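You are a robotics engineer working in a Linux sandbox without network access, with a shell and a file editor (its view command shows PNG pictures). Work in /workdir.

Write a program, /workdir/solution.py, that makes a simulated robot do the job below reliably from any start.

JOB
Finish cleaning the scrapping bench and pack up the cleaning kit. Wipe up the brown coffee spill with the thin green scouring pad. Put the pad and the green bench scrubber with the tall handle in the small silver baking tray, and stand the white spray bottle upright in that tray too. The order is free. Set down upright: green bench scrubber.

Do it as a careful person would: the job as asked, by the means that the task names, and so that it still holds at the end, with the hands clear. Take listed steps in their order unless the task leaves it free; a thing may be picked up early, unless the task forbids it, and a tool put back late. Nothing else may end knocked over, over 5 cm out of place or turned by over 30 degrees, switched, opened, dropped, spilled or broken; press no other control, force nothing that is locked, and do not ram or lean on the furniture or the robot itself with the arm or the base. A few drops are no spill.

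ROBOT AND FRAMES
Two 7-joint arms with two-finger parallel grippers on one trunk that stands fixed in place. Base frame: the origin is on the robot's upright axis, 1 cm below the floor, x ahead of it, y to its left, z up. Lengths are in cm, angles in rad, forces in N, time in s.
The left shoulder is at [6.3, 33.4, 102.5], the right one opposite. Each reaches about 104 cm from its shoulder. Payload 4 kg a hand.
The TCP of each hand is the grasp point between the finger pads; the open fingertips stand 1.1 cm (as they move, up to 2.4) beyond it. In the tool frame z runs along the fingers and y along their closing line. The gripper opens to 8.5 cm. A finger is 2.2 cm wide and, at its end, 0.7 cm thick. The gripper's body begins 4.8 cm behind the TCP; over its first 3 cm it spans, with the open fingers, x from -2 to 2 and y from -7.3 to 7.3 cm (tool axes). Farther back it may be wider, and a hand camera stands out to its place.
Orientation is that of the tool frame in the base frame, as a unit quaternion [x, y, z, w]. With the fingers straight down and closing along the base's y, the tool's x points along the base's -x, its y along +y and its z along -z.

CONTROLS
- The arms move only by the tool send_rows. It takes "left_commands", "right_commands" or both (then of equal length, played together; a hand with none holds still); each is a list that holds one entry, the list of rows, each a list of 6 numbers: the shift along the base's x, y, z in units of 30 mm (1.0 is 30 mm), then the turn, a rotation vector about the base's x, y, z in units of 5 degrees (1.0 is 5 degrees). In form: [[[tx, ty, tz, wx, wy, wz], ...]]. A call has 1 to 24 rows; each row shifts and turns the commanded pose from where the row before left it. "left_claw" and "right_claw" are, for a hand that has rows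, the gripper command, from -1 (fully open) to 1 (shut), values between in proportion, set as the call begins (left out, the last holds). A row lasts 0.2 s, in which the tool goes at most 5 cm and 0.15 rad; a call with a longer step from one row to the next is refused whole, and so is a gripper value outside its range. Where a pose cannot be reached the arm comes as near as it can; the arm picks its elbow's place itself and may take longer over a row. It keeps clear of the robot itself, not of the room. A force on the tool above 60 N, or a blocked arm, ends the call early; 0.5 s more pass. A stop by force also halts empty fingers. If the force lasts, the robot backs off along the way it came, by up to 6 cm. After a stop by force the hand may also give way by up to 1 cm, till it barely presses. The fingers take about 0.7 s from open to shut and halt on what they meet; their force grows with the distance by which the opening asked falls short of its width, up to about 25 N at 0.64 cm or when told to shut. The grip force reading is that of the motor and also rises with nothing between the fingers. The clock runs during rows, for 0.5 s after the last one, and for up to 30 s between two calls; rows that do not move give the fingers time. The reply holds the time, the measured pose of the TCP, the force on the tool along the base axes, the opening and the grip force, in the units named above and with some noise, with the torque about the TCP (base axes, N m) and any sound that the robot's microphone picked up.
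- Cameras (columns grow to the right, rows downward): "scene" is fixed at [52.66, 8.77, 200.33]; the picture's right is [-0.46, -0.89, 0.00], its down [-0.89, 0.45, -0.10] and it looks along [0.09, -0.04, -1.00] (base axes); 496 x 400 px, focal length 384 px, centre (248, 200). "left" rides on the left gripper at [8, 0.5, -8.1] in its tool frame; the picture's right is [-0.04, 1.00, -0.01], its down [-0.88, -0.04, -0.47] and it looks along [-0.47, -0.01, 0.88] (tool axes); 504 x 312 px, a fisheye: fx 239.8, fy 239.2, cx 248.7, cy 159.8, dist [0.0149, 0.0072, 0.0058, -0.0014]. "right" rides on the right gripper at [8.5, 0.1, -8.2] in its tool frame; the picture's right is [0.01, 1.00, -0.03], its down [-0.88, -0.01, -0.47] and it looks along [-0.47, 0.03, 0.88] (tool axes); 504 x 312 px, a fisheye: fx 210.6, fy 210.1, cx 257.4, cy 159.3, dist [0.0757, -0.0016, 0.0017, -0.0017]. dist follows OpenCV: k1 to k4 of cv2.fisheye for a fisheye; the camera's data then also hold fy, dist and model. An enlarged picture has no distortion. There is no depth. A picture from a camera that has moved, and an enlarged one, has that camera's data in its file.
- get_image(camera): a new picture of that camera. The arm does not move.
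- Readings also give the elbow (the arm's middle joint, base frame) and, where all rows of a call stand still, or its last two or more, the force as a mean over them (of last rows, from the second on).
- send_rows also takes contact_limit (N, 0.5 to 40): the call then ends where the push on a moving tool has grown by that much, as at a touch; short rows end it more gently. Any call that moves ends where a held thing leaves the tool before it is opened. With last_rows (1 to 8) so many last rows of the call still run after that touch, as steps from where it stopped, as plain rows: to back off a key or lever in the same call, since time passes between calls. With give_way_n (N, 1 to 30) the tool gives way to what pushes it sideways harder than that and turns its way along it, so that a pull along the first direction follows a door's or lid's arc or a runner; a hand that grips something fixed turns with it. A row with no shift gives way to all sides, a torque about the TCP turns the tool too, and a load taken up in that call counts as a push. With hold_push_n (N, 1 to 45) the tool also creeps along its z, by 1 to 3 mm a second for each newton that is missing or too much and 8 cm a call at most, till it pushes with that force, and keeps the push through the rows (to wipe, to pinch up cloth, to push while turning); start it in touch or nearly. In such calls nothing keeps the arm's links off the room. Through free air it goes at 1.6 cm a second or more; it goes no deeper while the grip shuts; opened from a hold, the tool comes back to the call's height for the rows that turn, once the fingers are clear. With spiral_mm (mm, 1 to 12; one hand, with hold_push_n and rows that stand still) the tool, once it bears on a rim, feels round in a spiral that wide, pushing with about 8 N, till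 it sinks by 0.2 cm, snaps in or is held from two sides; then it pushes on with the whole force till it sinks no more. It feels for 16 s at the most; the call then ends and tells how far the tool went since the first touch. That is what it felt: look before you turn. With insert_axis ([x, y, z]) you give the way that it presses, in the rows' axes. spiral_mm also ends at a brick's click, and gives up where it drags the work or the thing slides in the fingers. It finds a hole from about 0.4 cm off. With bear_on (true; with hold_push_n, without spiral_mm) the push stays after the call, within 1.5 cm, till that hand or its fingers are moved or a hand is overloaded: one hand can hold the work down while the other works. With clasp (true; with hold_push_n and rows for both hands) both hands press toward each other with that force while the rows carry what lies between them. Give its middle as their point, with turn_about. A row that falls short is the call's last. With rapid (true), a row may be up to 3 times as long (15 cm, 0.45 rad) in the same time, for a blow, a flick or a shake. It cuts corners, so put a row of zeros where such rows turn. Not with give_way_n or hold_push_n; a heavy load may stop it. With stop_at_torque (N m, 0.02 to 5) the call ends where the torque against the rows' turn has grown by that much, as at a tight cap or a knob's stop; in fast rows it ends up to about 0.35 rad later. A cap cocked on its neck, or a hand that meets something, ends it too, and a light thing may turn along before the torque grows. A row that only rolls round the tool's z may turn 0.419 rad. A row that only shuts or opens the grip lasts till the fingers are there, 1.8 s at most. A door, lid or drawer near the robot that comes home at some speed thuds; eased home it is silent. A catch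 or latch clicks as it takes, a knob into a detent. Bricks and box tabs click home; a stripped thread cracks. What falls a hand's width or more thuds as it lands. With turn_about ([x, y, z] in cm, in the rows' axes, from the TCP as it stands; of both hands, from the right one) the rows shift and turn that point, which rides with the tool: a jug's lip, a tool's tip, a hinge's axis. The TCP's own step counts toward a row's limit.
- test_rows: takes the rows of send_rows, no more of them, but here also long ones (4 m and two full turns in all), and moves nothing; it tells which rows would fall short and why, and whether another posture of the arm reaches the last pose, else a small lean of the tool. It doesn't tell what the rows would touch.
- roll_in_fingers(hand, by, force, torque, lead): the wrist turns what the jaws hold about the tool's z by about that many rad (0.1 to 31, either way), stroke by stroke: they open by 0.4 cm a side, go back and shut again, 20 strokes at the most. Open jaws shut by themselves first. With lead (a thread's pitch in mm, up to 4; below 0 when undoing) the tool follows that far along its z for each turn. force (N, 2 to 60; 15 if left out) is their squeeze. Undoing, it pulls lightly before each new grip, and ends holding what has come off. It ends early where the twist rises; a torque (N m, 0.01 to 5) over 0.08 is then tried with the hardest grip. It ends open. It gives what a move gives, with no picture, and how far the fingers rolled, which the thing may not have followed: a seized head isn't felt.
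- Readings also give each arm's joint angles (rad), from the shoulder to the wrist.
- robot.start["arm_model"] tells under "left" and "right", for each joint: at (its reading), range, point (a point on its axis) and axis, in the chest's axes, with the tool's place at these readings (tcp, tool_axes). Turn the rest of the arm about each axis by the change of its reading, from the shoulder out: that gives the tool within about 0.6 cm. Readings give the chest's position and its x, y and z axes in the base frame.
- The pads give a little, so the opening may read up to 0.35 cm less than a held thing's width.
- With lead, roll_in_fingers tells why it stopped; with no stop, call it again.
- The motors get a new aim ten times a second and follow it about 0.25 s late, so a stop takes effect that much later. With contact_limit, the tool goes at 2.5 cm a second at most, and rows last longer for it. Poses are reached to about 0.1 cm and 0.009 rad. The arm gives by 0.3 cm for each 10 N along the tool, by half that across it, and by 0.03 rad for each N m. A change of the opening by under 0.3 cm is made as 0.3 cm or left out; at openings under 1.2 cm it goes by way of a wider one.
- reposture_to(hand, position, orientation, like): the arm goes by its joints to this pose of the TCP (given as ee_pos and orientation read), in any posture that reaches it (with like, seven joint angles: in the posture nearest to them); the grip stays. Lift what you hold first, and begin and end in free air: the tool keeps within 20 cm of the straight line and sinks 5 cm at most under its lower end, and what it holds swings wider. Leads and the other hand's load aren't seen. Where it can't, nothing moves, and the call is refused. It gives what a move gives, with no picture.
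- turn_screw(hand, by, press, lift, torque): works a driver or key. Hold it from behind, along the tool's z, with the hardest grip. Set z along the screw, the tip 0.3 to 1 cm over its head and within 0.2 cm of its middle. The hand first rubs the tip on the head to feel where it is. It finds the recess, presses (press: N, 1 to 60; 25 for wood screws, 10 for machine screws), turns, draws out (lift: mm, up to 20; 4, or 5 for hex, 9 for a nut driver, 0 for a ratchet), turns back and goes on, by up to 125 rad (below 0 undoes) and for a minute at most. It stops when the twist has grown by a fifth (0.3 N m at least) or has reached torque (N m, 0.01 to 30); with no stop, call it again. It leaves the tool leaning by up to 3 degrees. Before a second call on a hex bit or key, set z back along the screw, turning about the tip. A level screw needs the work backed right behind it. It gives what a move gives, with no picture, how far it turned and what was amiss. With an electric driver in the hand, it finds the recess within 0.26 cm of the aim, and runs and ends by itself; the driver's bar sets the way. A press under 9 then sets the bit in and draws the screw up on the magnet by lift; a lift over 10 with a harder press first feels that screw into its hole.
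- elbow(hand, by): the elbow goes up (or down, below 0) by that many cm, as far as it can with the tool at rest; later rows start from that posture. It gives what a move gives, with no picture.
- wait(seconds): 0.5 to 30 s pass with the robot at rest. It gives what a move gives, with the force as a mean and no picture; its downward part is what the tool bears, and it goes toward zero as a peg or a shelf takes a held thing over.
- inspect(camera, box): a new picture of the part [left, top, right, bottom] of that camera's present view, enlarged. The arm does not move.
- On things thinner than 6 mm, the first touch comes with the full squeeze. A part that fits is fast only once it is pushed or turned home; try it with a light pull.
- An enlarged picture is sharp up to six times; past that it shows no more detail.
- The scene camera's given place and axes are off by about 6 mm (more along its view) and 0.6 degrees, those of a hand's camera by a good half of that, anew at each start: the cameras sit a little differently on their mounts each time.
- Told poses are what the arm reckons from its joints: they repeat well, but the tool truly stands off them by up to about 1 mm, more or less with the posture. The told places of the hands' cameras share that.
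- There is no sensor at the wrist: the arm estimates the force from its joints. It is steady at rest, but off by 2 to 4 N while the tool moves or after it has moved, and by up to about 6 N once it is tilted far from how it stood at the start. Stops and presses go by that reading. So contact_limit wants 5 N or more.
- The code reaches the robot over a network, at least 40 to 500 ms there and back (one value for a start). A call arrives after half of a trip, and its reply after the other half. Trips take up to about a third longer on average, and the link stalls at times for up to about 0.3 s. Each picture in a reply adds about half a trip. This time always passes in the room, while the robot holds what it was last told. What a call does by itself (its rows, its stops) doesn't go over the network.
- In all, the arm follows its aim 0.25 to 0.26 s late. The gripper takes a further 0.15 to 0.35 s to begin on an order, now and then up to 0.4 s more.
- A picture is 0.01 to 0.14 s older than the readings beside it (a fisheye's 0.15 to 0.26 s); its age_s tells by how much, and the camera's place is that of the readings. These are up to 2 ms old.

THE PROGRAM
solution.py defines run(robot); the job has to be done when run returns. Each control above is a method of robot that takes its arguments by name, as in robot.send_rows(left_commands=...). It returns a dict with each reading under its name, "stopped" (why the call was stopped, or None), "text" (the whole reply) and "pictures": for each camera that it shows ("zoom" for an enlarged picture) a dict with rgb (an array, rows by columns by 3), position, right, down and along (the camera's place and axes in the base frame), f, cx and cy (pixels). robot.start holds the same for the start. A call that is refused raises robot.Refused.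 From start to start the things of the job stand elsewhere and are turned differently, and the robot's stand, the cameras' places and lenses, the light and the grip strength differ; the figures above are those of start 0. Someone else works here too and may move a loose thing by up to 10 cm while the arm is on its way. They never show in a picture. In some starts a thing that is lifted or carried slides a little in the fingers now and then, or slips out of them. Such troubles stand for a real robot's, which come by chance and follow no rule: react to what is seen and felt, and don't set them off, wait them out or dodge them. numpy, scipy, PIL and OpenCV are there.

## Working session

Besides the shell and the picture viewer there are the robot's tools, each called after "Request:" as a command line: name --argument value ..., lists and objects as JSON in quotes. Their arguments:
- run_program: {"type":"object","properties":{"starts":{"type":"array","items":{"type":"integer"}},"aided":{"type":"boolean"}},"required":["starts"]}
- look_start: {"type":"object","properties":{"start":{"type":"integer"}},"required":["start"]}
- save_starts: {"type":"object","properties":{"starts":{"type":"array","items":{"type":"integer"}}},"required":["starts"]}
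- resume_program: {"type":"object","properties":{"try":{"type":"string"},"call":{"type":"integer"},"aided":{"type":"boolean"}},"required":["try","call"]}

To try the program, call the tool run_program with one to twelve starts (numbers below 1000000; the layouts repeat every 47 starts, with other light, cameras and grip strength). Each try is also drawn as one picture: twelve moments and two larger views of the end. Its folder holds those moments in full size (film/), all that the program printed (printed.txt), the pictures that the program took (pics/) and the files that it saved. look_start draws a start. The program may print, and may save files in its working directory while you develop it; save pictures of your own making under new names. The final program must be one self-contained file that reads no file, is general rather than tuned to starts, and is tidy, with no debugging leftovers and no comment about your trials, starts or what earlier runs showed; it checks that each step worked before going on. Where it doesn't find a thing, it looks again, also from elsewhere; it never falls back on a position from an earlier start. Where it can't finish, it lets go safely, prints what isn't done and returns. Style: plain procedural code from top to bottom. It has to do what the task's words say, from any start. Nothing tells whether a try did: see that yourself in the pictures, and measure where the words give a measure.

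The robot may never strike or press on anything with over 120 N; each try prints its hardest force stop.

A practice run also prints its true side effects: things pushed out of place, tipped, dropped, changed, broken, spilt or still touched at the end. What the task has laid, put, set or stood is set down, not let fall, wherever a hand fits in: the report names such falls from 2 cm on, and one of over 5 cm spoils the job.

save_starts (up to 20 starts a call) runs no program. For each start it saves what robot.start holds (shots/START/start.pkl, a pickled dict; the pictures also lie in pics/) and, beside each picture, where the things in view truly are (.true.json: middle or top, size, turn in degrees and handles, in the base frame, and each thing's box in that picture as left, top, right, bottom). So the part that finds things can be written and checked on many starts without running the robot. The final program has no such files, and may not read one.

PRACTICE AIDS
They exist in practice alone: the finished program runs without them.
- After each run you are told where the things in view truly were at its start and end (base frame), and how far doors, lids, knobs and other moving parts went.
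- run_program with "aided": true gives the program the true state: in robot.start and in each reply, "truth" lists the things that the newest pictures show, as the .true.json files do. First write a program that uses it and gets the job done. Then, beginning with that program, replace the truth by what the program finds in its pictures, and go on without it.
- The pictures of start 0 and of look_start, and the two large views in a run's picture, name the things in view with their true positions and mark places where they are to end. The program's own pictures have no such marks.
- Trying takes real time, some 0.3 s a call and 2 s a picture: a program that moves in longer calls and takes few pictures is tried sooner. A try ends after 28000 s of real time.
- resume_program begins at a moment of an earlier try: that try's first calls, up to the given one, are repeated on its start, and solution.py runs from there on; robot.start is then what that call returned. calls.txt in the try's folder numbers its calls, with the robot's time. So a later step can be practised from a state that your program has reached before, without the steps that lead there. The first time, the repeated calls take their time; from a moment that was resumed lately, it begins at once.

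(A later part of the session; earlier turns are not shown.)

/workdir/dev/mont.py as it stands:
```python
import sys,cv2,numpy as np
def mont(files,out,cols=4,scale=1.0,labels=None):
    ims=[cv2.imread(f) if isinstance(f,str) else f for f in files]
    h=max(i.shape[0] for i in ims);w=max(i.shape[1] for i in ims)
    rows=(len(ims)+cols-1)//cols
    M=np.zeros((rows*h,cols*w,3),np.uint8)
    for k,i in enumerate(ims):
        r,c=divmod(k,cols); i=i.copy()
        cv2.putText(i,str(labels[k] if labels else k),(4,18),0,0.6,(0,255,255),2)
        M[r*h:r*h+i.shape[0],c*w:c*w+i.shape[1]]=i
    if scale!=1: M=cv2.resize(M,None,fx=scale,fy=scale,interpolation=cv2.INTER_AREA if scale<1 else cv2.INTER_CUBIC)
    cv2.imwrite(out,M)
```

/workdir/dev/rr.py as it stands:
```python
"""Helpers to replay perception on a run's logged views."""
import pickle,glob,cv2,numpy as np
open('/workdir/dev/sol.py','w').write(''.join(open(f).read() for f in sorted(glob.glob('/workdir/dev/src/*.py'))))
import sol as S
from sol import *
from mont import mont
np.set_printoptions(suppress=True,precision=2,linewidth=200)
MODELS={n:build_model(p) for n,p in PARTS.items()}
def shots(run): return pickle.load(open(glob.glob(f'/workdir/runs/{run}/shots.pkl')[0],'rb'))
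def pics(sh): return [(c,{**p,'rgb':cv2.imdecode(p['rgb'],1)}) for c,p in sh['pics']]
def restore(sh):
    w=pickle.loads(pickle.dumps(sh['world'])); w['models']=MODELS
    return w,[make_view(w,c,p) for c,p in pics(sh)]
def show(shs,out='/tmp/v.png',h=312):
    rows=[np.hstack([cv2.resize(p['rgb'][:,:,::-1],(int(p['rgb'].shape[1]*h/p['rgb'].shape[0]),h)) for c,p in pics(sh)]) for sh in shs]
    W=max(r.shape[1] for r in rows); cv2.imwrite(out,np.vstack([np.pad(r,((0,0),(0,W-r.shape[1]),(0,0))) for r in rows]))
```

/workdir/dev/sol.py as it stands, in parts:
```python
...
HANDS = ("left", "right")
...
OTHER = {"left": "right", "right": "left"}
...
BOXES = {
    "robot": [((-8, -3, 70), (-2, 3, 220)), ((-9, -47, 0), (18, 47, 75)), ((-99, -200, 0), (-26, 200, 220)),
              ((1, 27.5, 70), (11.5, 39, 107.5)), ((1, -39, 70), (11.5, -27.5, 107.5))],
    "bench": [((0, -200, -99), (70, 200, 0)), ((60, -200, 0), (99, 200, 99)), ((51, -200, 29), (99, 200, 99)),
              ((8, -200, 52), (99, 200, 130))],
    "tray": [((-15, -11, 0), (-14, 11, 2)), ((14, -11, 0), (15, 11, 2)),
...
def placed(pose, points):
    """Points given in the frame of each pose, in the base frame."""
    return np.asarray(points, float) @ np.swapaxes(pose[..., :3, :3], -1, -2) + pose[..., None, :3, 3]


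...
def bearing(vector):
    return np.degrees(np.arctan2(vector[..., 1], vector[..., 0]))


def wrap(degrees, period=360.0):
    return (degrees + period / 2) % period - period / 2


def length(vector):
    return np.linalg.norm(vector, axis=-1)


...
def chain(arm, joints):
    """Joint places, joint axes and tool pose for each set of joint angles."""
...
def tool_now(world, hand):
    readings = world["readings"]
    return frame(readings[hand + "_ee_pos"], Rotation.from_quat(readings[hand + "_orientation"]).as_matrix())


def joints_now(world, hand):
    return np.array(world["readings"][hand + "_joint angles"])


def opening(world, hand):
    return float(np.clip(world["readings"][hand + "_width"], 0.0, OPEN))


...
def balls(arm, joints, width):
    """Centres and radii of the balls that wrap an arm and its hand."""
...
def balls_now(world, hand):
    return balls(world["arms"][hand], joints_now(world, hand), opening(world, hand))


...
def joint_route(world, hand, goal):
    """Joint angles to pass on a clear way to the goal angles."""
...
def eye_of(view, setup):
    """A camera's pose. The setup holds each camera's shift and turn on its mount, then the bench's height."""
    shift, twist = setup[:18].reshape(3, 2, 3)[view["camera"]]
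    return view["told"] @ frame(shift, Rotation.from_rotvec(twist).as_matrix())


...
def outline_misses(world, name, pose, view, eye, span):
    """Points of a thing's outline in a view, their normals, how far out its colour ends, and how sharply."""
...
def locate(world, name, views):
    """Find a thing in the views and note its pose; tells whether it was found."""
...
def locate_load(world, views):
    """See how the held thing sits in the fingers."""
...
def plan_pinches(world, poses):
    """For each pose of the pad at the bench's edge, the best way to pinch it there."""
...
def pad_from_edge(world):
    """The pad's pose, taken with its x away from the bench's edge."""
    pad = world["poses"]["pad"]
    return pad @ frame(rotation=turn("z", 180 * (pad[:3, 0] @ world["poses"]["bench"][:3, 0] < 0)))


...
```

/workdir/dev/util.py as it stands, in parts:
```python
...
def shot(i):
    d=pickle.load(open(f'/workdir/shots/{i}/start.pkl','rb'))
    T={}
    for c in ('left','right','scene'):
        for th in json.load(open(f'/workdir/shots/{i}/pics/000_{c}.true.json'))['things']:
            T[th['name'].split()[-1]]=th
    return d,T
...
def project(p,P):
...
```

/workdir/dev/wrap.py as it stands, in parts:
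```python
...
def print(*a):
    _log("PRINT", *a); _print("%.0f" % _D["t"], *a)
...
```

```bash
cd /workdir/dev && cat > tq.py <<'E'
from rr import *
def torque(arm,q,load):
    P,A,T=chain(arm,np.array(q)); s,e,w=P[1],P[3],P[5]; t=T[:3,3]
    pts=[s+.24*(e-s),s+.78*(e-s),e+.24*(w-e),e+.87*(w-e),w+.16*(t-w),w+.47*(t-w),w+.74*(t-w),t]; m=np.array([1.16,1.16,.93,.68,.68,.5,1.1,load])
    M=(np.cross(np.array(pts)-s,[0,0,-9.81])*m[:,None]).sum(0)/100
    return M@A[1],length(M)
if __name__=='__main__':
  for run in ('014_start0','014_start2','014_start3','014_start5'):
    for i,s in enumerate(shots(run)):
        w=s['world']; l=w['load']
        for h in HANDS:
            ld=.82*(l.get('name')=='bottle' and l['hand']==h); t=torque(w['arms'][h],joints_now(w,h),ld)
            if (ld or t[0]>28) and i<40: print(run,i,h,ld,'%.1f %.1f'%t,joints_now(w,h),tool_now(w,h)[:3,3],(w['readings']['stopped'] or '')[:10])
E
python tq.py; ./lg.sh 014_start3 100 300
```

```text
014_start0 1 right 0.0 28.4 28.4 [ 0.21  0.95  0.01  0.75 -0.48  0.88  0.76] [84.27 -5.57 99.3 ] 
014_start0 17 left 0.0 28.5 28.7 [ 0.27  1.09 -0.03  1.09  1.04 -1.11 -0.78] [ 78.38 -13.04 108.48] 
014_start0 18 left 0.0 30.7 30.8 [ 0.37  1.2  -0.02  0.78  1.07 -0.94 -0.93] [ 81.09 -20.45 109.63] 
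014_start0 19 left 0.0 32.3 32.4 [ 0.43  1.33  0.04  0.43  1.16 -0.83 -1.17] [ 83.09 -24.94 110.41] 
014_start0 20 left 0.82 40.0 40.2 [ 0.44  1.33  0.07  0.39  1.2  -0.81 -1.27] [ 83.49 -25.07 110.6 ] stopped in
014_start0 21 left 0.82 40.2 40.4 [ 0.44  1.35  0.1   0.34  1.23 -0.79 -1.38] [ 83.9  -25.25 110.7 ] stopped in
014_start0 22 left 0.82 40.4 40.6 [ 0.44  1.38  0.13  0.27  1.24 -0.78 -1.44] [ 84.23 -25.36 110.7 ] stopped in
014_start0 23 left 0.82 40.4 40.6 [ 0.44  1.38  0.13  0.27  1.24 -0.78 -1.44] [ 84.23 -25.36 110.7 ] stopped in
014_start0 24 left 0.82 40.4 40.6 [ 0.44  1.38  0.13  0.27  1.24 -0.78 -1.44] [ 84.23 -25.36 110.7 ] stopped in
014_start0 29 left 0.0 30.0 30.1 [ 0.43  1.12 -0.01  0.97  0.83 -0.89 -0.71] [ 80.55 -20.74 109.64] 
014_start0 30 left 0.0 31.7 31.7 [ 0.47  1.23  0.01  0.68  0.91 -0.74 -0.86] [ 83.15 -25.05 110.35] 
014_start0 31 left 0.82 39.4 39.6 [ 0.48  1.22  0.02  0.66  0.97 -0.7  -0.94] [ 83.44 -25.27 110.52] stopped in
014_start0 32 left 0.82 39.5 39.7 [ 0.48  1.22  0.04  0.63  1.01 -0.68 -1.01] [ 83.74 -25.37 110.59] stopped in
014_start0 33 left 0.82 39.7 39.8 [ 0.48  1.23  0.04  0.59  1.04 -0.67 -1.07] [ 84.09 -25.54 110.64] stopped in
014_start0 34 left 0.82 39.9 40.0 [ 0.48  1.26  0.04  0.56  1.03 -0.67 -1.06] [ 84.44 -25.62 110.63] stopped in
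014_start0 35 left 0.82 40.1 40.3 [ 0.48  1.28  0.04  0.52  1.04 -0.67 -1.08] [ 84.78 -25.75 110.66] stopped in
014_start0 36 left 0.82 40.3 40.5 [ 0.48  1.31  0.03  0.47  1.02 -0.67 -1.06] [ 85.07 -25.96 110.64] stopped in
014_start0 37 left 0.82 40.6 40.7 [ 0.48  1.35  0.04  0.41  1.03 -0.67 -1.09] [ 85.44 -26.09 110.62] stopped in
014_start0 38 left 0.82 40.8 41.0 [ 0.47  1.4   0.04  0.33  1.01 -0.68 -1.07] [ 85.71 -26.32 110.55] stopped in
014_start0 39 left 0.82 41.0 41.1 [ 0.48  1.42  0.06  0.27  1.03 -0.66 -1.13] [ 85.96 -26.48 110.6 ] stopped in
014_start2 1 right 0.0 28.4 28.4 [ 0.36  0.94  0.    0.79 -0.42  0.82  0.68] [80.32  4.62 98.61] 
014_start2 3 right 0.0 30.0 30.0 [ 0.38  1.05 -0.01  0.71 -0.53  0.62  0.72] [85.03  9.46 97.86] 
014_start2 23 right 0.82 31.4 31.5 [ 0.23  0.72  0.04  1.51 -0.32 -0.68  0.23] [ 88.38 -22.   114.43] 
014_start2 24 right 0.82 35.7 36.7 [ 0.47  1.22 -0.48  0.45  2.04 -1.18 -1.6 ] [ 57.25  33.95 114.9 ] 
014_start3 20 right 0.82 28.2 28.4 [-0.58  0.71  0.1   1.83 -0.37 -1.12  0.15] [ 59.42 -85.68 112.82] 
014_start3 21 right 0.82 24.7 24.9 [ 0.32  0.69 -0.18  1.84 -1.2  -1.59  0.62] [ 67.35 -36.23 113.06] 
014_start3 22 right 0.82 24.7 25.0 [ 0.33  0.69 -0.17  1.81 -1.22 -1.62  0.6 ] [ 67.03 -36.77 114.43] 
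    #15 pad NOT FOUND m0.24 [71.4 -28.6 -22.7] err [-0.3 0.0 -0.1] yaw 1.3 lean 49.4/50
100 PRINT Trouble: the pad is out of sight
101 send r 24 [68.1 -27.1 102.6] F[1 2 3] w0.45 {cl: 7} STOP12 force on the tool change
101 let_go right
102 send r 1 [68.1 -27.1 102.4] F[2 1 2] w2.49 {right_claw: 0.42}
103 send r 1 [68.0 -27.1 102.4] F[2 1 2] w8.49 {right_claw: -1.0}
104 send r 7 [62.2 -24.5 110.1] F[3 2 -1] w8.49
105 repo r 31 -20 106 
106 repo r 7 -52 102 
107 repo r 36 -65 124 
108 repo l 47 10 131 
108 survey
    #16 pad m0.58 [69.3 -27.2 155.2] err [-0.0 0.2 -0.0] yaw 0.2 
113 pick_up bottle tray_places
115 repo r 28 -76 104 
116 repo r 36 -64 127 
117 repo r 52 -75 107 
    #17 bottle m0.43 [59.8 -86.4 -34.1] err [-0.0 -0.1 0.1] yaw -1.1 
121 send r 6 [56.7 -81.7 108.4] F[4 3 3] w8.49
    #18 bottle m0.53 [59.8 -86.3 -33.5] err [-0.1 0.1 0.1] yaw -0.5 
124 send r 4 [59.4 -85.7 109.1] F[4 3 3] w8.49
    #19 bottle m0.46 [59.8 -86.3 -33.7] err [-0.0 0.1 0.0] yaw -0.7 
127 send r 1 [59.3 -85.7 109.2] F[2 3 2] w3.69 {right_claw: 1.0}
128 send r 6 [59.4 -85.7 112.8] F[4 2 -6] w3.69
128 set_down tray_places
    #20 bottle m0.35 [60.0 -86.7 -33.6] err [-0.0 0.1 0.1] yaw -0.6 lean 1.5/1
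132 send r 1 [59.3 -85.8 113.0] F[4 1 -7] w3.69
133 send r 21 [80.2 -50.7 113.0] F[4 1 -5] w3.00
134 send r 10 [67.3 -36.2 113.1] F[4 3 -5] w3.00
    #21 bottle m0.59 [66.9 -36.7 -22.6] err [-0.0 0.2 0.1] yaw -0.6 lean 2.9/3
    #21 tray NOT FOUND [64.2 -29.0 155.5] err [0.1 0.1 0.1] yaw 0.5 
138 send r 1 [67.3 -36.3 114.5] F[4 2 -6] w3.00
139 send r 1 [67.2 -36.5 114.5] F[4 2 -6] w3.00
140 send r 1 [67.0 -36.8 114.4] F[4 2 -4] w3.00
    #22 bottle m0.59 [67.7 -36.9 -24.6] err [-0.1 0.3 0.1] yaw -0.6 lean 0.7/1
    #22 tray NOT FOUND [64.2 -29.0 155.5] err [0.1 0.1 0.1] yaw 0.5 
144 send r 1 [67.0 -36.8 114.5] F[5 2 -5] w3.00
145 send r 4 [67.1 -36.6 112.3] F[3 2 -6] w3.00
146 send r 9 [67.0 -36.8 111.1] F[4 2 -2] w3.00 {cl: 5} STOP8 force on the tool changed
146 let_go right
147 send r 1 [67.0 -36.8 111.0] F[4 2 2] w5.04 {right_claw: -0.18}
148 send r 1 [67.0 -36.8 111.0] F[4 2 4] w8.52 {right_claw: -1.0}
149 send r 7 [60.5 -29.3 109.4] F[6 0 2] w8.52
150 repo r 58 -8 103 
151 repo r 33 13 107 
152 repo r 48 -40 102 
153 repo r 36 -65 124 
154 survey
    #23 pad m0.65 [69.3 -27.2 -25.0] err [0.0 0.2 0.1] yaw 0.0 
159 pick_up scrubber tray_places
161 repo r 38 -8 109 
162 repo r 63 -9 124 
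163 repo r 78 -26 112 
    #24 scrubber m0.68 [93.1 -36.5 -20.4] err [-0.0 0.1 0.1] yaw -0.4 
    #24 tray NOT FOUND [64.1 -29.0 155.0] err [0.0 0.1 0.1] yaw 0.0 
167 send r 6 [84.0 -31.2 109.7] F[2 1 2] w8.52
    #25 scrubber m0.69 [93.1 -36.5 -20.1] err [0.0 0.1 0.1] yaw -0.1 
170 send r 4 [87.7 -34.5 108.3] F[3 0 2] w8.52
    #26 scrubber m0.60 [93.1 -36.6 -19.8] err [0.0 0.0 0.1] yaw 0.2 
173 send r 1 [87.6 -34.4 108.3] F[3 0 2] w2.16 {right_claw: 1.0}
174 send r 6 [87.6 -34.4 112.1] F[5 3 -2] w2.16
174 set_down tray_places
    #27 scrubber m0.59 [93.1 -36.5 -20.9] err [0.1 0.0 0.2] yaw -0.9 lean 0.7/0
    #27 tray NOT FOUND [64.1 -29.0 155.0] err [0.0 0.1 0.1] yaw 0.0 
178 send r 1 [87.6 -34.4 112.0] F[3 3 -0] w2.16
179 send r 14 [72.3 -12.6 112.0] F[4 2 -1] w2.16
180 send r 14 [53.6 -30.6 112.1] F[3 -1 -1] w2.16
    #28 scrubber m0.63 [56.3 -25.0 65.8] err [-0.1 0.2 0.3] yaw 0.8 lean 1.0/1
    #28 tray [67.2 -30.5 155.5] err [3.1 -1.4 0.1] yaw 0.5 
183 PRINT Trouble: there is no way to carry the scrubber
183 set_down tray_places
    #29 scrubber m0.64 [56.3 -25.1 65.7] err [-0.1 0.1 0.3] yaw 0.7 lean 0.7/1
    #29 tray [67.2 -30.5 155.5] err [3.1 -1.4 0.1] yaw 0.5 
186 PRINT Trouble: there is no way to carry the scrubber
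186 set_down bench_places
    #30 scrubber m0.63 [56.3 -25.1 65.7] err [-0.1 0.1 0.3] yaw 0.7 lean 0.7/1
    #30 tray [67.1 -30.5 155.5] err [3.0 -1.4 0.0] yaw 0.5 
190 send r 1 [53.5 -30.6 112.0] F[2 -0 -1] w2.16
191 send r 10 [43.4 -45.7 111.9] F[3 1 -1] w2.16
192 send r 8 [49.4 -60.0 111.9] F[2 1 -1] w2.16
    #31 scrubber m0.58 [53.5 -55.8 48.2] err [-0.1 0.2 0.4] yaw 1.2 lean 0.5/1
196 send r 1 [49.2 -60.0 111.8] F[2 0 -1] w2.16
197 send r 4 [49.3 -60.0 109.5] F[3 0 1] w2.16
198 send r 10 [49.3 -59.9 108.3] F[4 0 2] w2.16 {cl: 5} STOP8 force on the tool changed
198 let_go right
199 send r 1 [49.3 -59.9 108.3] F[3 0 1] w4.17 {right_claw: 0.02}
200 send r 1 [49.3 -59.9 108.3] F[3 0 0] w8.49 {right_claw: -1.0}
201 send r 7 [40.6 -64.4 110.9] F[3 1 1] w8.49
202 repo r 14 -92 123 
203 repo r -4 -83 101 
204 repo r 36 -65 124 
205 survey
    #32 pad m0.64 [69.3 -27.3 -25.1] err [-0.0 0.1 0.1] yaw -0.1 
210 pick_up scrubber tray_places
212 repo r 39 -63 115 
    #33 scrubber m0.60 [53.5 -55.7 46.8] err [0.1 0.0 0.1] yaw -0.2 
216 send r 6 [45.2 -61.1 110.9] F[2 1 0] w8.49
    #34 scrubber m0.63 [53.5 -55.8 46.9] err [0.1 -0.1 0.1] yaw -0.1 
219 send r 4 [49.4 -59.8 108.3] F[2 2 -0] w8.49
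    #35 scrubber m0.67 [53.5 -55.8 46.8] err [0.1 -0.1 0.1] yaw -0.2 
222 send r 1 [49.3 -59.8 108.4] F[2 2 0] w2.19 {right_claw: 1.0}
223 send r 6 [49.3 -59.9 112.2] F[2 1 -2] w2.40
223 set_down tray_places
    #36 scrubber m0.55 [48.8 -56.3 55.8] err [0.1 0.0 -0.1] yaw -0.2 lean 8.0/7
227 send r 2 [49.3 -59.8 114.4] F[3 0 -1] w2.52
228 send r 6 [46.0 -50.2 114.4] F[3 -0 -1] w2.52
229 send r 11 [55.4 -30.8 115.2] F[2 -1 13] w2.73
    #37 scrubber NOT FOUND m0.12 [56.3 -26.1 65.2] err [6.1 7.1 1.0] yaw -9.8 lean 1.9/49
    #37 tray [65.1 -29.3 155.0] err [0.8 -0.4 0.0] yaw 1.0 
232 PRINT Trouble: the scrubber is out of sight
232 set_down tray_places
    #38 scrubber NOT FOUND m0.10 [56.3 -26.1 65.2] err [6.1 7.1 1.0] yaw -9.8 lean 1.9/49
235 PRINT Trouble: the scrubber is out of sight
235 set_down bench_places
    #39 scrubber NOT FOUND m0.12 [56.3 -26.1 65.2] err [6.1 7.1 1.0] yaw -10.8 lean 1.9/49
238 PRINT Trouble: the scrubber is out of sight
239 send r 24 [55.4 -30.6 115.2] F[2 -1 2] w2.67 {cl: 7} STOP3 force on the tool changed
239 let_go right
240 send r 1 [55.4 -30.8 115.2] F[2 2 1] w4.68 {right_claw: -0.1}
241 send r 1 [55.5 -30.8 115.2] F[3 1 -0] w8.52 {right_claw: -1.0}
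242 send r 7 [47.3 -34.9 119.1] F[2 2 1] w8.52
243 repo r 36 -65 124 
244 survey
    #40 pad m0.63 [69.6 -27.2 -26.0] err [-0.0 0.1 0.0] yaw 0.0 
249 pick_up scrubber tray_places
251 repo r 32 -52 115 
    #41 scrubber m0.58 [43.9 -40.6 64.0] err [0.1 0.1 0.1] yaw -0.0 
255 send r 6 [37.6 -48.1 110.8] F[2 0 -0] w8.52
    #42 scrubber m0.59 [43.9 -40.6 63.7] err [0.1 0.1 0.1] yaw -0.3 
258 send r 4 [41.2 -45.8 108.4] F[1 -1 1] w8.52
    #43 scrubber m0.64 [43.9 -40.6 63.7] err [0.1 0.1 0.1] yaw -0.3 
261 send r 1 [41.1 -45.8 108.4] F[2 -0 0] w2.19 {right_claw: 1.0}
262 send r 6 [41.2 -45.8 112.2] F[2 -0 -3] w2.19
262 set_down tray_places
    #44 scrubber m0.64 [43.9 -40.7 63.9] err [-0.0 0.0 0.0] yaw -0.1 lean 0.3/0
266 send r 1 [41.1 -45.9 112.3] F[2 -0 -2] w2.19
267 send r 6 [47.4 -37.9 112.3] F[2 0 -0] w2.19
268 send r 6 [53.6 -30.1 112.3] F[2 -1 -1] w2.19
    #45 scrubber m0.61 [53.2 -25.5 67.1] err [-0.0 0.1 0.0] yaw 0.1 lean 0.5/1
    #45 tray NOT FOUND [64.5 -28.8 154.0] err [0.1 0.1 0.1] yaw 0.0 
272 send r 1 [53.6 -30.1 114.1] F[1 -0 -3] w2.19
273 send r 1 [55.0 -29.8 114.2] F[2 1 1] w2.19
274 send r 1 [56.3 -29.5 114.0] F[2 2 -1] w2.19
    #46 scrubber m0.56 [52.8 -26.3 66.0] err [-0.0 0.1 -0.1] yaw -1.0 lean 10.2/10
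    #46 tray NOT FOUND [64.5 -28.8 154.0] err [0.1 0.1 0.1] yaw 0.0 
278 send r 3 [56.4 -29.6 114.9] F[3 0 -1] w2.19
279 send r 1 [56.3 -29.6 114.8] F[3 1 0] w2.19
280 send r 1 [56.6 -29.7 114.9] F[2 -1 -2] w2.19
    #47 scrubber m0.58 [54.9 -25.6 65.5] err [-0.0 -0.0 -0.2] yaw -0.5 lean 4.4/4
    #47 tray [65.4 -29.3 156.5] err [1.0 -0.4 0.0] yaw 2.5 
284 send r 2 [57.3 -30.4 115.2] F[2 1 0] w2.19
285 send r 4 [57.3 -30.4 113.1] F[3 0 -0] w2.19
286 send r 10 [57.2 -30.4 111.6] F[2 1 2] w2.19 {cl: 5} STOP9 force on the tool changed
286 let_go right
287 send r 1 [57.2 -30.4 111.6] F[2 1 2] w4.20 {right_claw: 0.01}
288 send r 1 [57.2 -30.4 111.6] F[2 1 2] w8.52 {right_claw: -1.0}
289 send r 7 [48.9 -35.2 114.2] F[4 1 1] w8.52
290 repo r 36 -65 124 
291 survey
    #48 pad m0.64 [69.6 -27.1 -26.2] err [-0.0 0.2 0.0] yaw -0.2 
    #48 tray [66.6 -29.5 156.5] err [2.2 -0.6 0.0] yaw 2.5 
296 PRINT Done: the spill is wiped up and the kit stands in the tray.
```

View /tmp/v.png

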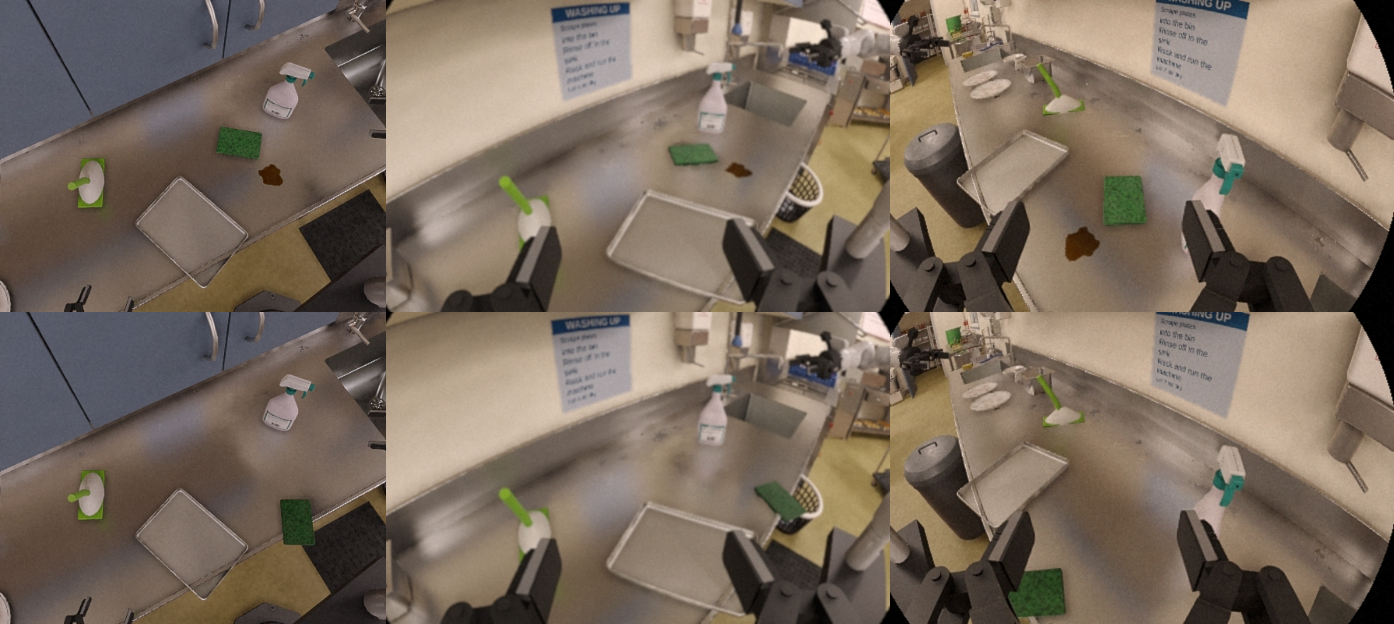

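```bash
cd /workdir/dev && python - <<'E'
from rr import *
sh=shots('014_start3')
for i,s in enumerate(sh):
    w=s['world']; l=w['load']
    if l:
        t=s['truth'][l['name']]; T=tool_now(w,l['hand'])
        print(i,s['t'],l['name'],'centre-tcp',np.array(t['centre'])-T[:3,3],'in tool',(np.array(t['centre'])-T[:3,3])@T[:3,:3],'tilt',t.get('tilt'),'relyaw %.0f'%wrap(t['yaw']-bearing(T[:3,2])),t.get('foot_top_z'),opening(w,l['hand']))
show([sh[36],sh[37],sh[46]])
E
```

```text
12 177.5 pad centre-tcp [ 3.03 -5.76 -0.12] in tool [ 0.2  -0.08  6.51] tilt 1 relyaw 0 [101.4, 102.5] 0.45
13 188.2 pad centre-tcp [ 3.87 -1.62 -4.97] in tool [0.12 0.03 6.5 ] tilt 50 relyaw 0 [96.0, 108.0] 0.45
14 188.2 pad centre-tcp [ 3.87 -1.62 -4.97] in tool [0.12 0.03 6.5 ] tilt 50 relyaw 0 [95.9, 108.0] 0.45
15 188.2 pad centre-tcp [ 3.87 -1.62 -4.97] in tool [0.12 0.03 6.5 ] tilt 50 relyaw 0 [95.9, 108.0] 0.45
20 239.2 bottle centre-tcp [ 0.28 -0.62 -4.12] in tool [-4.17  0.1   0.1 ] tilt 1 relyaw 23 [95.2, 122.3] 3.69
21 249.7 bottle centre-tcp [-0.05 -0.47 -5.56] in tool [-5.56  0.35 -0.32] tilt 3 relyaw 25 [93.6, 121.3] 3.0
22 253.9 bottle centre-tcp [ 0.37 -0.43 -5.63] in tool [-5.65  0.24 -0.25] tilt 1 relyaw 25 [95.3, 122.4] 3.0
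27 307.2 scrubber centre-tcp [ 5.42 -2.18 -6.58] in tool [-5.16 -0.92  7.07] tilt 0 relyaw 20 [95.2, 115.9] 2.16
28 317.4 scrubber centre-tcp [ 2.68  5.31 -6.5 ] in tool [-5.11 -0.95  7.12] tilt 1 relyaw 20 [95.2, 116.0] 2.16
29 317.4 scrubber centre-tcp [ 2.68  5.31 -6.5 ] in tool [-5.11 -0.95  7.12] tilt 1 relyaw 20 [95.2, 116.0] 2.16
30 317.4 scrubber centre-tcp [ 2.68  5.31 -6.5 ] in tool [-5.11 -0.95  7.12] tilt 1 relyaw 20 [95.2, 116.0] 2.16
31 328.5 scrubber centre-tcp [ 4.15  4.15 -6.61] in tool [-5.16 -0.95  7.12] tilt 1 relyaw 20 [95.0, 115.7] 2.16
36 370.9 scrubber centre-tcp [ 0.58  4.35 -9.26] in tool [-8.01 -1.54  6.2 ] tilt 7 relyaw 39 [91.5, 114.3] 2.4
37 378.9 scrubber centre-tcp [-5.3  -2.07 -9.98] in tool [-10.94   3.25  -1.3 ] tilt 49 relyaw 48 [91.5, 118.9] 2.73
38 378.9 scrubber centre-tcp [-5.3  -2.07 -9.98] in tool [-10.94   3.25  -1.3 ] tilt 49 relyaw 48 [91.5, 118.9] 2.73
39 378.9 scrubber centre-tcp [-5.3  -2.07 -9.98] in tool [-10.94   3.25  -1.3 ] tilt 49 relyaw 49 [91.5, 118.9] 2.73
44 409.4 scrubber centre-tcp [ 2.71  5.11 -6.71] in tool [-4.01 -1.57  7.74] tilt 0 relyaw 30 [95.2, 115.8] 2.19
45 416.2 scrubber centre-tcp [-0.3   4.52 -8.51] in tool [-7.18 -1.68  6.21] tilt 1 relyaw 33 [93.4, 114.2] 2.19
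46 420.2 scrubber centre-tcp [-1.81  3.94 -9.32] in tool [-8.87 -1.43  4.99] tilt 10 relyaw 36 [93.0, 116.5] 2.19
47 424.8 scrubber centre-tcp [-1.    4.47 -9.56] in tool [-9.53 -1.41  4.43] tilt 4 relyaw 37 [94.4, 116.3] 2.19
```

View /tmp/v.png

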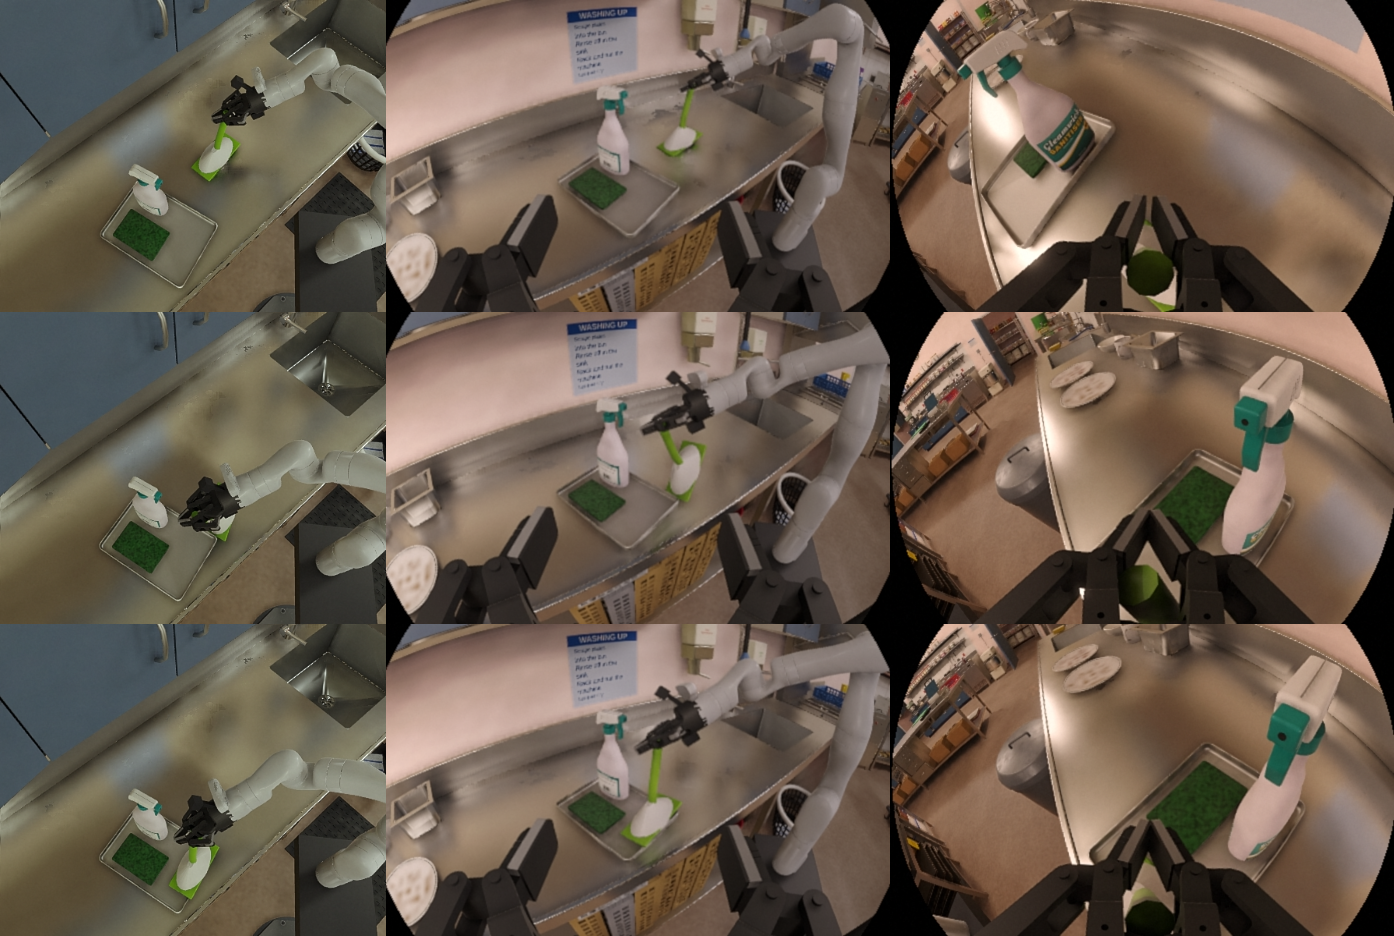

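```bash
cd /workdir/dev && python - <<'E'
from rr import *
sh=shots('014_start3')
ims=[]
for i in (26,27,28,31,35,36,43,44,45,46,47,20,21):
    p=dict(pics(sh[i]))['right']['rgb'][150:,160:360,::-1]; p=cv2.resize(p,None,fx=1.5,fy=1.5); p=np.clip(p.astype(float)*1.6,0,255).astype(np.uint8).copy(); cv2.putText(p,str(i),(5,20),0,.7,(0,255,255),2); ims.append(p)
ims+=[ims[0]*0]*2
cv2.imwrite('/tmp/v.png',np.vstack([np.hstack(ims[k:k+5]) for k in (0,5,10)]))
E
```

```text
(no output)
```

View /tmp/v.png

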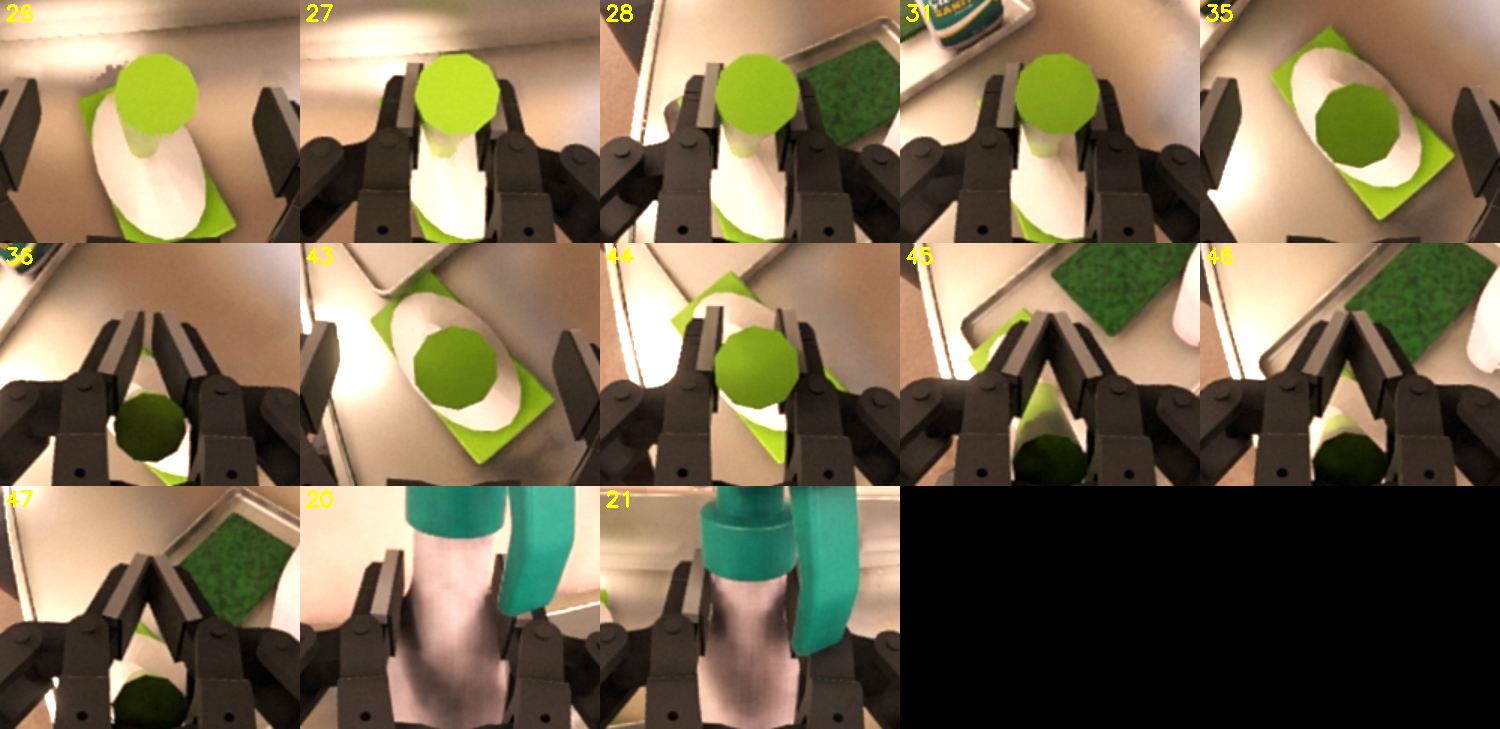

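```bash
cd /workdir/dev && cat > t1.py <<'E'
from rr import *
def desc(w,h,a,b):
    arm=w['arms'][h]; J=np.linspace(a,b,20); c,r=balls(arm,J,opening(w,h)); o,ro=balls_now(w,OTHER[h])
    d=(length(c[:,:,None]-o)-r[:,None]-ro).min()
    box=[(length(np.maximum(np.maximum(lo-c,c-hi),0))-r).min() for lo,hi in np.array(BOXES['robot'],float)]
    way=chain(arm,J)[2][:,:3,3]
    print('   ',b,way[-1],'other %.1f'%d,'boxes',np.array(box).round(0),'off %.1f sink %.1f'%(length(way-np.linspace(way[0],way[-1],20)).max(),way[[0,-1],2].min()-way[:,2].min()))
sh=shots('014_start2')
w,v=restore(sh[12])
plan=plan_pinches(w,pad_from_edge(w)[None])[0]; print(plan,joints_now(w,'left'))
desc(w,'left',joints_now(w,'left'),plan['joints'])
for k in range(5):
    R=[joints_now(w,'left')]+joint_route(w,'left',plan['joints']); print(k)
    for a,b in zip(R,R[1:]): desc(w,'left',a,b)
import util as U
out=[]
for i in range(30):
    s,T=U.shot(i); c=np.array(T['bottle']['centre'][:2]); d=np.array(T['scrubber']['centre'][:2]); t=np.array(T['tray']['centre'][:2]);p=np.array(T['pad']['centre'][:2])
    print(i,[[int(length(x-(6.3,y))) for y in (33.4,-33.4)] for x in (c,d,t,p)],end='\n' if i%3==2 else '  ')
E
python t1.py
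```

```text
{'cost': np.float64(17.340593367230802), 'hand': 'left', 'roll': np.int64(-90), 'joints': array([ 1.53,  1.05,  0.  ,  2.12, -1.2 , -1.58, -1.6 ])} [-0.91  0.14 -0.04  1.67  1.83 -1.59 -1.32]
    [ 1.53  1.05  0.    2.12 -1.2  -1.58 -1.6 ] [ 36.74 -12.64  91.84] other 19.4 boxes [ 3. 11. 27.  3. 18.] off 31.2 sink 0.0
0
    [ 0.36  0.32 -0.33  2.42  0.88 -1.36 -1.52] [ 27.37 -12.35 118.17] other 22.5 boxes [22. 34. 28.  6. 22.] off 11.7 sink 0.0
    [ 0.82 -0.12 -0.55  2.38 -0.35 -1.32 -1.05] [ 22.36  -7.69 140.94] other 20.9 boxes [ 9. 34. 22.  6. 22.] off 3.9 sink 0.0
    [ 1.53  1.05  0.    2.12 -1.2  -1.58 -1.6 ] [ 36.74 -12.64  91.84] other 19.4 boxes [ 3. 11. 22.  4. 17.] off 9.4 sink 0.0
1
    [-0.09 -0.04 -0.41  1.84  1.24 -1.67 -1.59] [ 23.21  -4.25 147.24] other 26.4 boxes [21. 39. 23.  6. 44.] off 9.3 sink 0.0
    [ 0.89 -0.03 -0.13  2.37 -0.31 -1.93 -1.33] [ 30.36   9.73 150.03] other 26.3 boxes [17. 39. 23.  7. 40.] off 8.7 sink 0.0
    [ 1.53  1.05  0.    2.12 -1.2  -1.58 -1.6 ] [ 36.74 -12.64  91.84] other 19.4 boxes [ 3. 11. 25.  4. 18.] off 11.3 sink 0.0
2
    [-0.11  0.22  0.2   2.33  1.09 -1.26 -0.97] [ 55.45  20.12 116.13] other 50.6 boxes [28. 39. 28.  6. 57.] off 4.0 sink 0.0
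    [ 0.93 -0.16 -0.04  2.47 -0.1  -1.88 -1.5 ] [ 24.84  10.22 150.76] other 36.6 boxes [18. 39. 21.  6. 44.] off 11.4 sink 0.0
    [ 1.53  1.05  0.    2.12 -1.2  -1.58 -1.6 ] [ 36.74 -12.64  91.84] other 19.4 boxes [ 3. 11. 21.  4. 18.] off 12.8 sink 0.0
3
    [-0.46  0.51  0.19  2.04  1.21 -1.31 -1.7 ] [ 64.55  39.56 110.12] other 59.6 boxes [28. 37. 28.  5. 59.] off 3.3 sink 0.0
    [ 1.08  0.16 -0.1   2.1   0.18 -1.88 -1.94] [ 17.85  -7.41 152.71] other 20.2 boxes [13. 37. 28.  5. 31.] off 19.4 sink 0.0
    [ 1.53  1.05  0.    2.12 -1.2  -1.58 -1.6 ] [ 36.74 -12.64  91.84] other 13.9 boxes [ 3. 11. 27.  4. 15.] off 13.3 sink 0.0
4
    [-0.18  0.23  0.13  2.49  0.86 -1.73 -1.65] [ 50.32  22.14 126.98] other 52.7 boxes [28. 35. 28.  6. 57.] off 4.9 sink 0.0
    [ 0.99 -0.04 -0.19  2.21  0.23 -1.76 -1.6 ] [ 13.    -3.25 154.17] other 24.1 boxes [ 9. 35. 25.  6. 37.] off 9.1 sink 0.0
    [ 1.53  1.05  0.    2.12 -1.2  -1.58 -1.6 ] [ 36.74 -12.64  91.84] other 15.1 boxes [ 3. 11. 25.  4. 15.] off 14.9 sink 0.0
0 [[96, 77], [86, 95], [56, 81], [87, 82]]  1 [[99, 95], [88, 99], [52, 89], [89, 75]]  2 [[99, 83], [86, 108], [56, 82], [79, 83]]
3 [[130, 75], [111, 86], [84, 57], [115, 58]]  4 [[106, 85], [89, 105], [60, 82], [88, 77]]  5 [[100, 69], [83, 104], [56, 67], [85, 68]]
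6 [[99, 89], [70, 91], [51, 78], [92, 75]]  7 [[96, 84], [89, 99], [59, 79], [91, 72]]  8 [[112, 87], [67, 95], [58, 72], [80, 70]]
9 [[84, 103], [111, 81], [54, 79], [61, 61]]  10 [[112, 91], [85, 84], [57, 83], [89, 70]]  11 [[88, 76], [83, 96], [60, 75], [92, 89]]
12 [[127, 76], [104, 87], [84, 87], [107, 77]]  13 [[94, 83], [90, 99], [61, 82], [82, 69]]  14 [[84, 99], [101, 79], [57, 70], [90, 82]]
15 [[125, 74], [109, 66], [85, 58], [113, 56]]  16 [[132, 74], [114, 88], [83, 48], [105, 52]]  17 [[98, 93], [89, 97], [59, 83], [83, 70]]
18 [[74, 102], [99, 85], [45, 83], [63, 72]]  19 [[104, 79], [81, 92], [52, 78], [101, 85]]  20 [[90, 96], [82, 113], [57, 85], [82, 75]]
21 [[94, 78], [87, 99], [60, 73], [101, 98]]  22 [[80, 99], [99, 95], [59, 80], [91, 72]]  23 [[132, 76], [108, 86], [79, 60], [111, 59]]
24 [[103, 96], [79, 99], [46, 77], [85, 82]]  25 [[91, 82], [84, 113], [56, 83], [89, 92]]  26 [[110, 90], [79, 110], [55, 86], [84, 97]]
27 [[88, 88], [83, 102], [57, 80], [95, 81]]  28 [[106, 94], [64, 106], [53, 77], [86, 97]]  29 [[95, 89], [80, 94], [53, 75], [81, 71]]
```

```bash
cd /workdir/dev && cat >> rr.py <<'E'
import util as U
def overlay(w,views,name,pose,colour='white',size=260):
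    out=[]
    for v in views:
        eye=eye_of(v,w['setup']); p={**v['lens'],'position':eye[:3,3],'right':eye[:3,0],'down':eye[:3,1],'along':eye[:3,2]}
        pts,nrm,miss,sharp=outline_misses(w,name,pose,v,eye,.4); uv=U.project(p,placed(pose,MODELS[name]['points'])); c=np.clip((uv.min(0)+uv.max(0))/2,0,500); r=min(np.ptp(uv,axis=0).max()*.65,170); k=size/2/r
        M=np.array([[k,0,size/2-k*(c[0]-.5)],[0,k,size/2-k*(c[1]-.5)]]); a=cv2.warpAffine(p['rgb'][:,:,::-1],M,(size,size),flags=cv2.INTER_CUBIC); b=cv2.cvtColor((cv2.warpAffine(v['maps'][colour].astype(np.float32),M,(size,size)).clip(0,1)*255).astype(np.uint8),cv2.COLOR_GRAY2BGR)
        ag=sharp/(1+(miss/.24)**2)
        for q,g in zip(U.project(p,pts) if len(pts) else [],ag): cv2.circle(b,tuple(int(x) for x in (q-c)*k+size/2),1,(0,int(255*g),int(255*(1-g))),-1)
        cv2.putText(b,'%.2f %d'%(ag.sum()/max(len(ag),1),len(ag)),(3,14),0,.5,(0,255,255)); out+=[a,b]
    return np.hstack(out+[out[0]*0]*(6-len(out)))
E
python - <<'E'
from rr import *
rows=[]
for run,ids in (('014_start2',(0,20,23)),('014_start3',(17,20))):
    sh=shots(run)
    for i in ids:
        w,v=restore(sh[i]); locate_load(w,v) if w['load'] else locate(w,'bottle',v)
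        rows.append(overlay(w,v,'bottle',w['poses']['bottle']))
cv2.imwrite('/tmp/v.png',np.vstack(rows))
E
```

```text
(no output)
```

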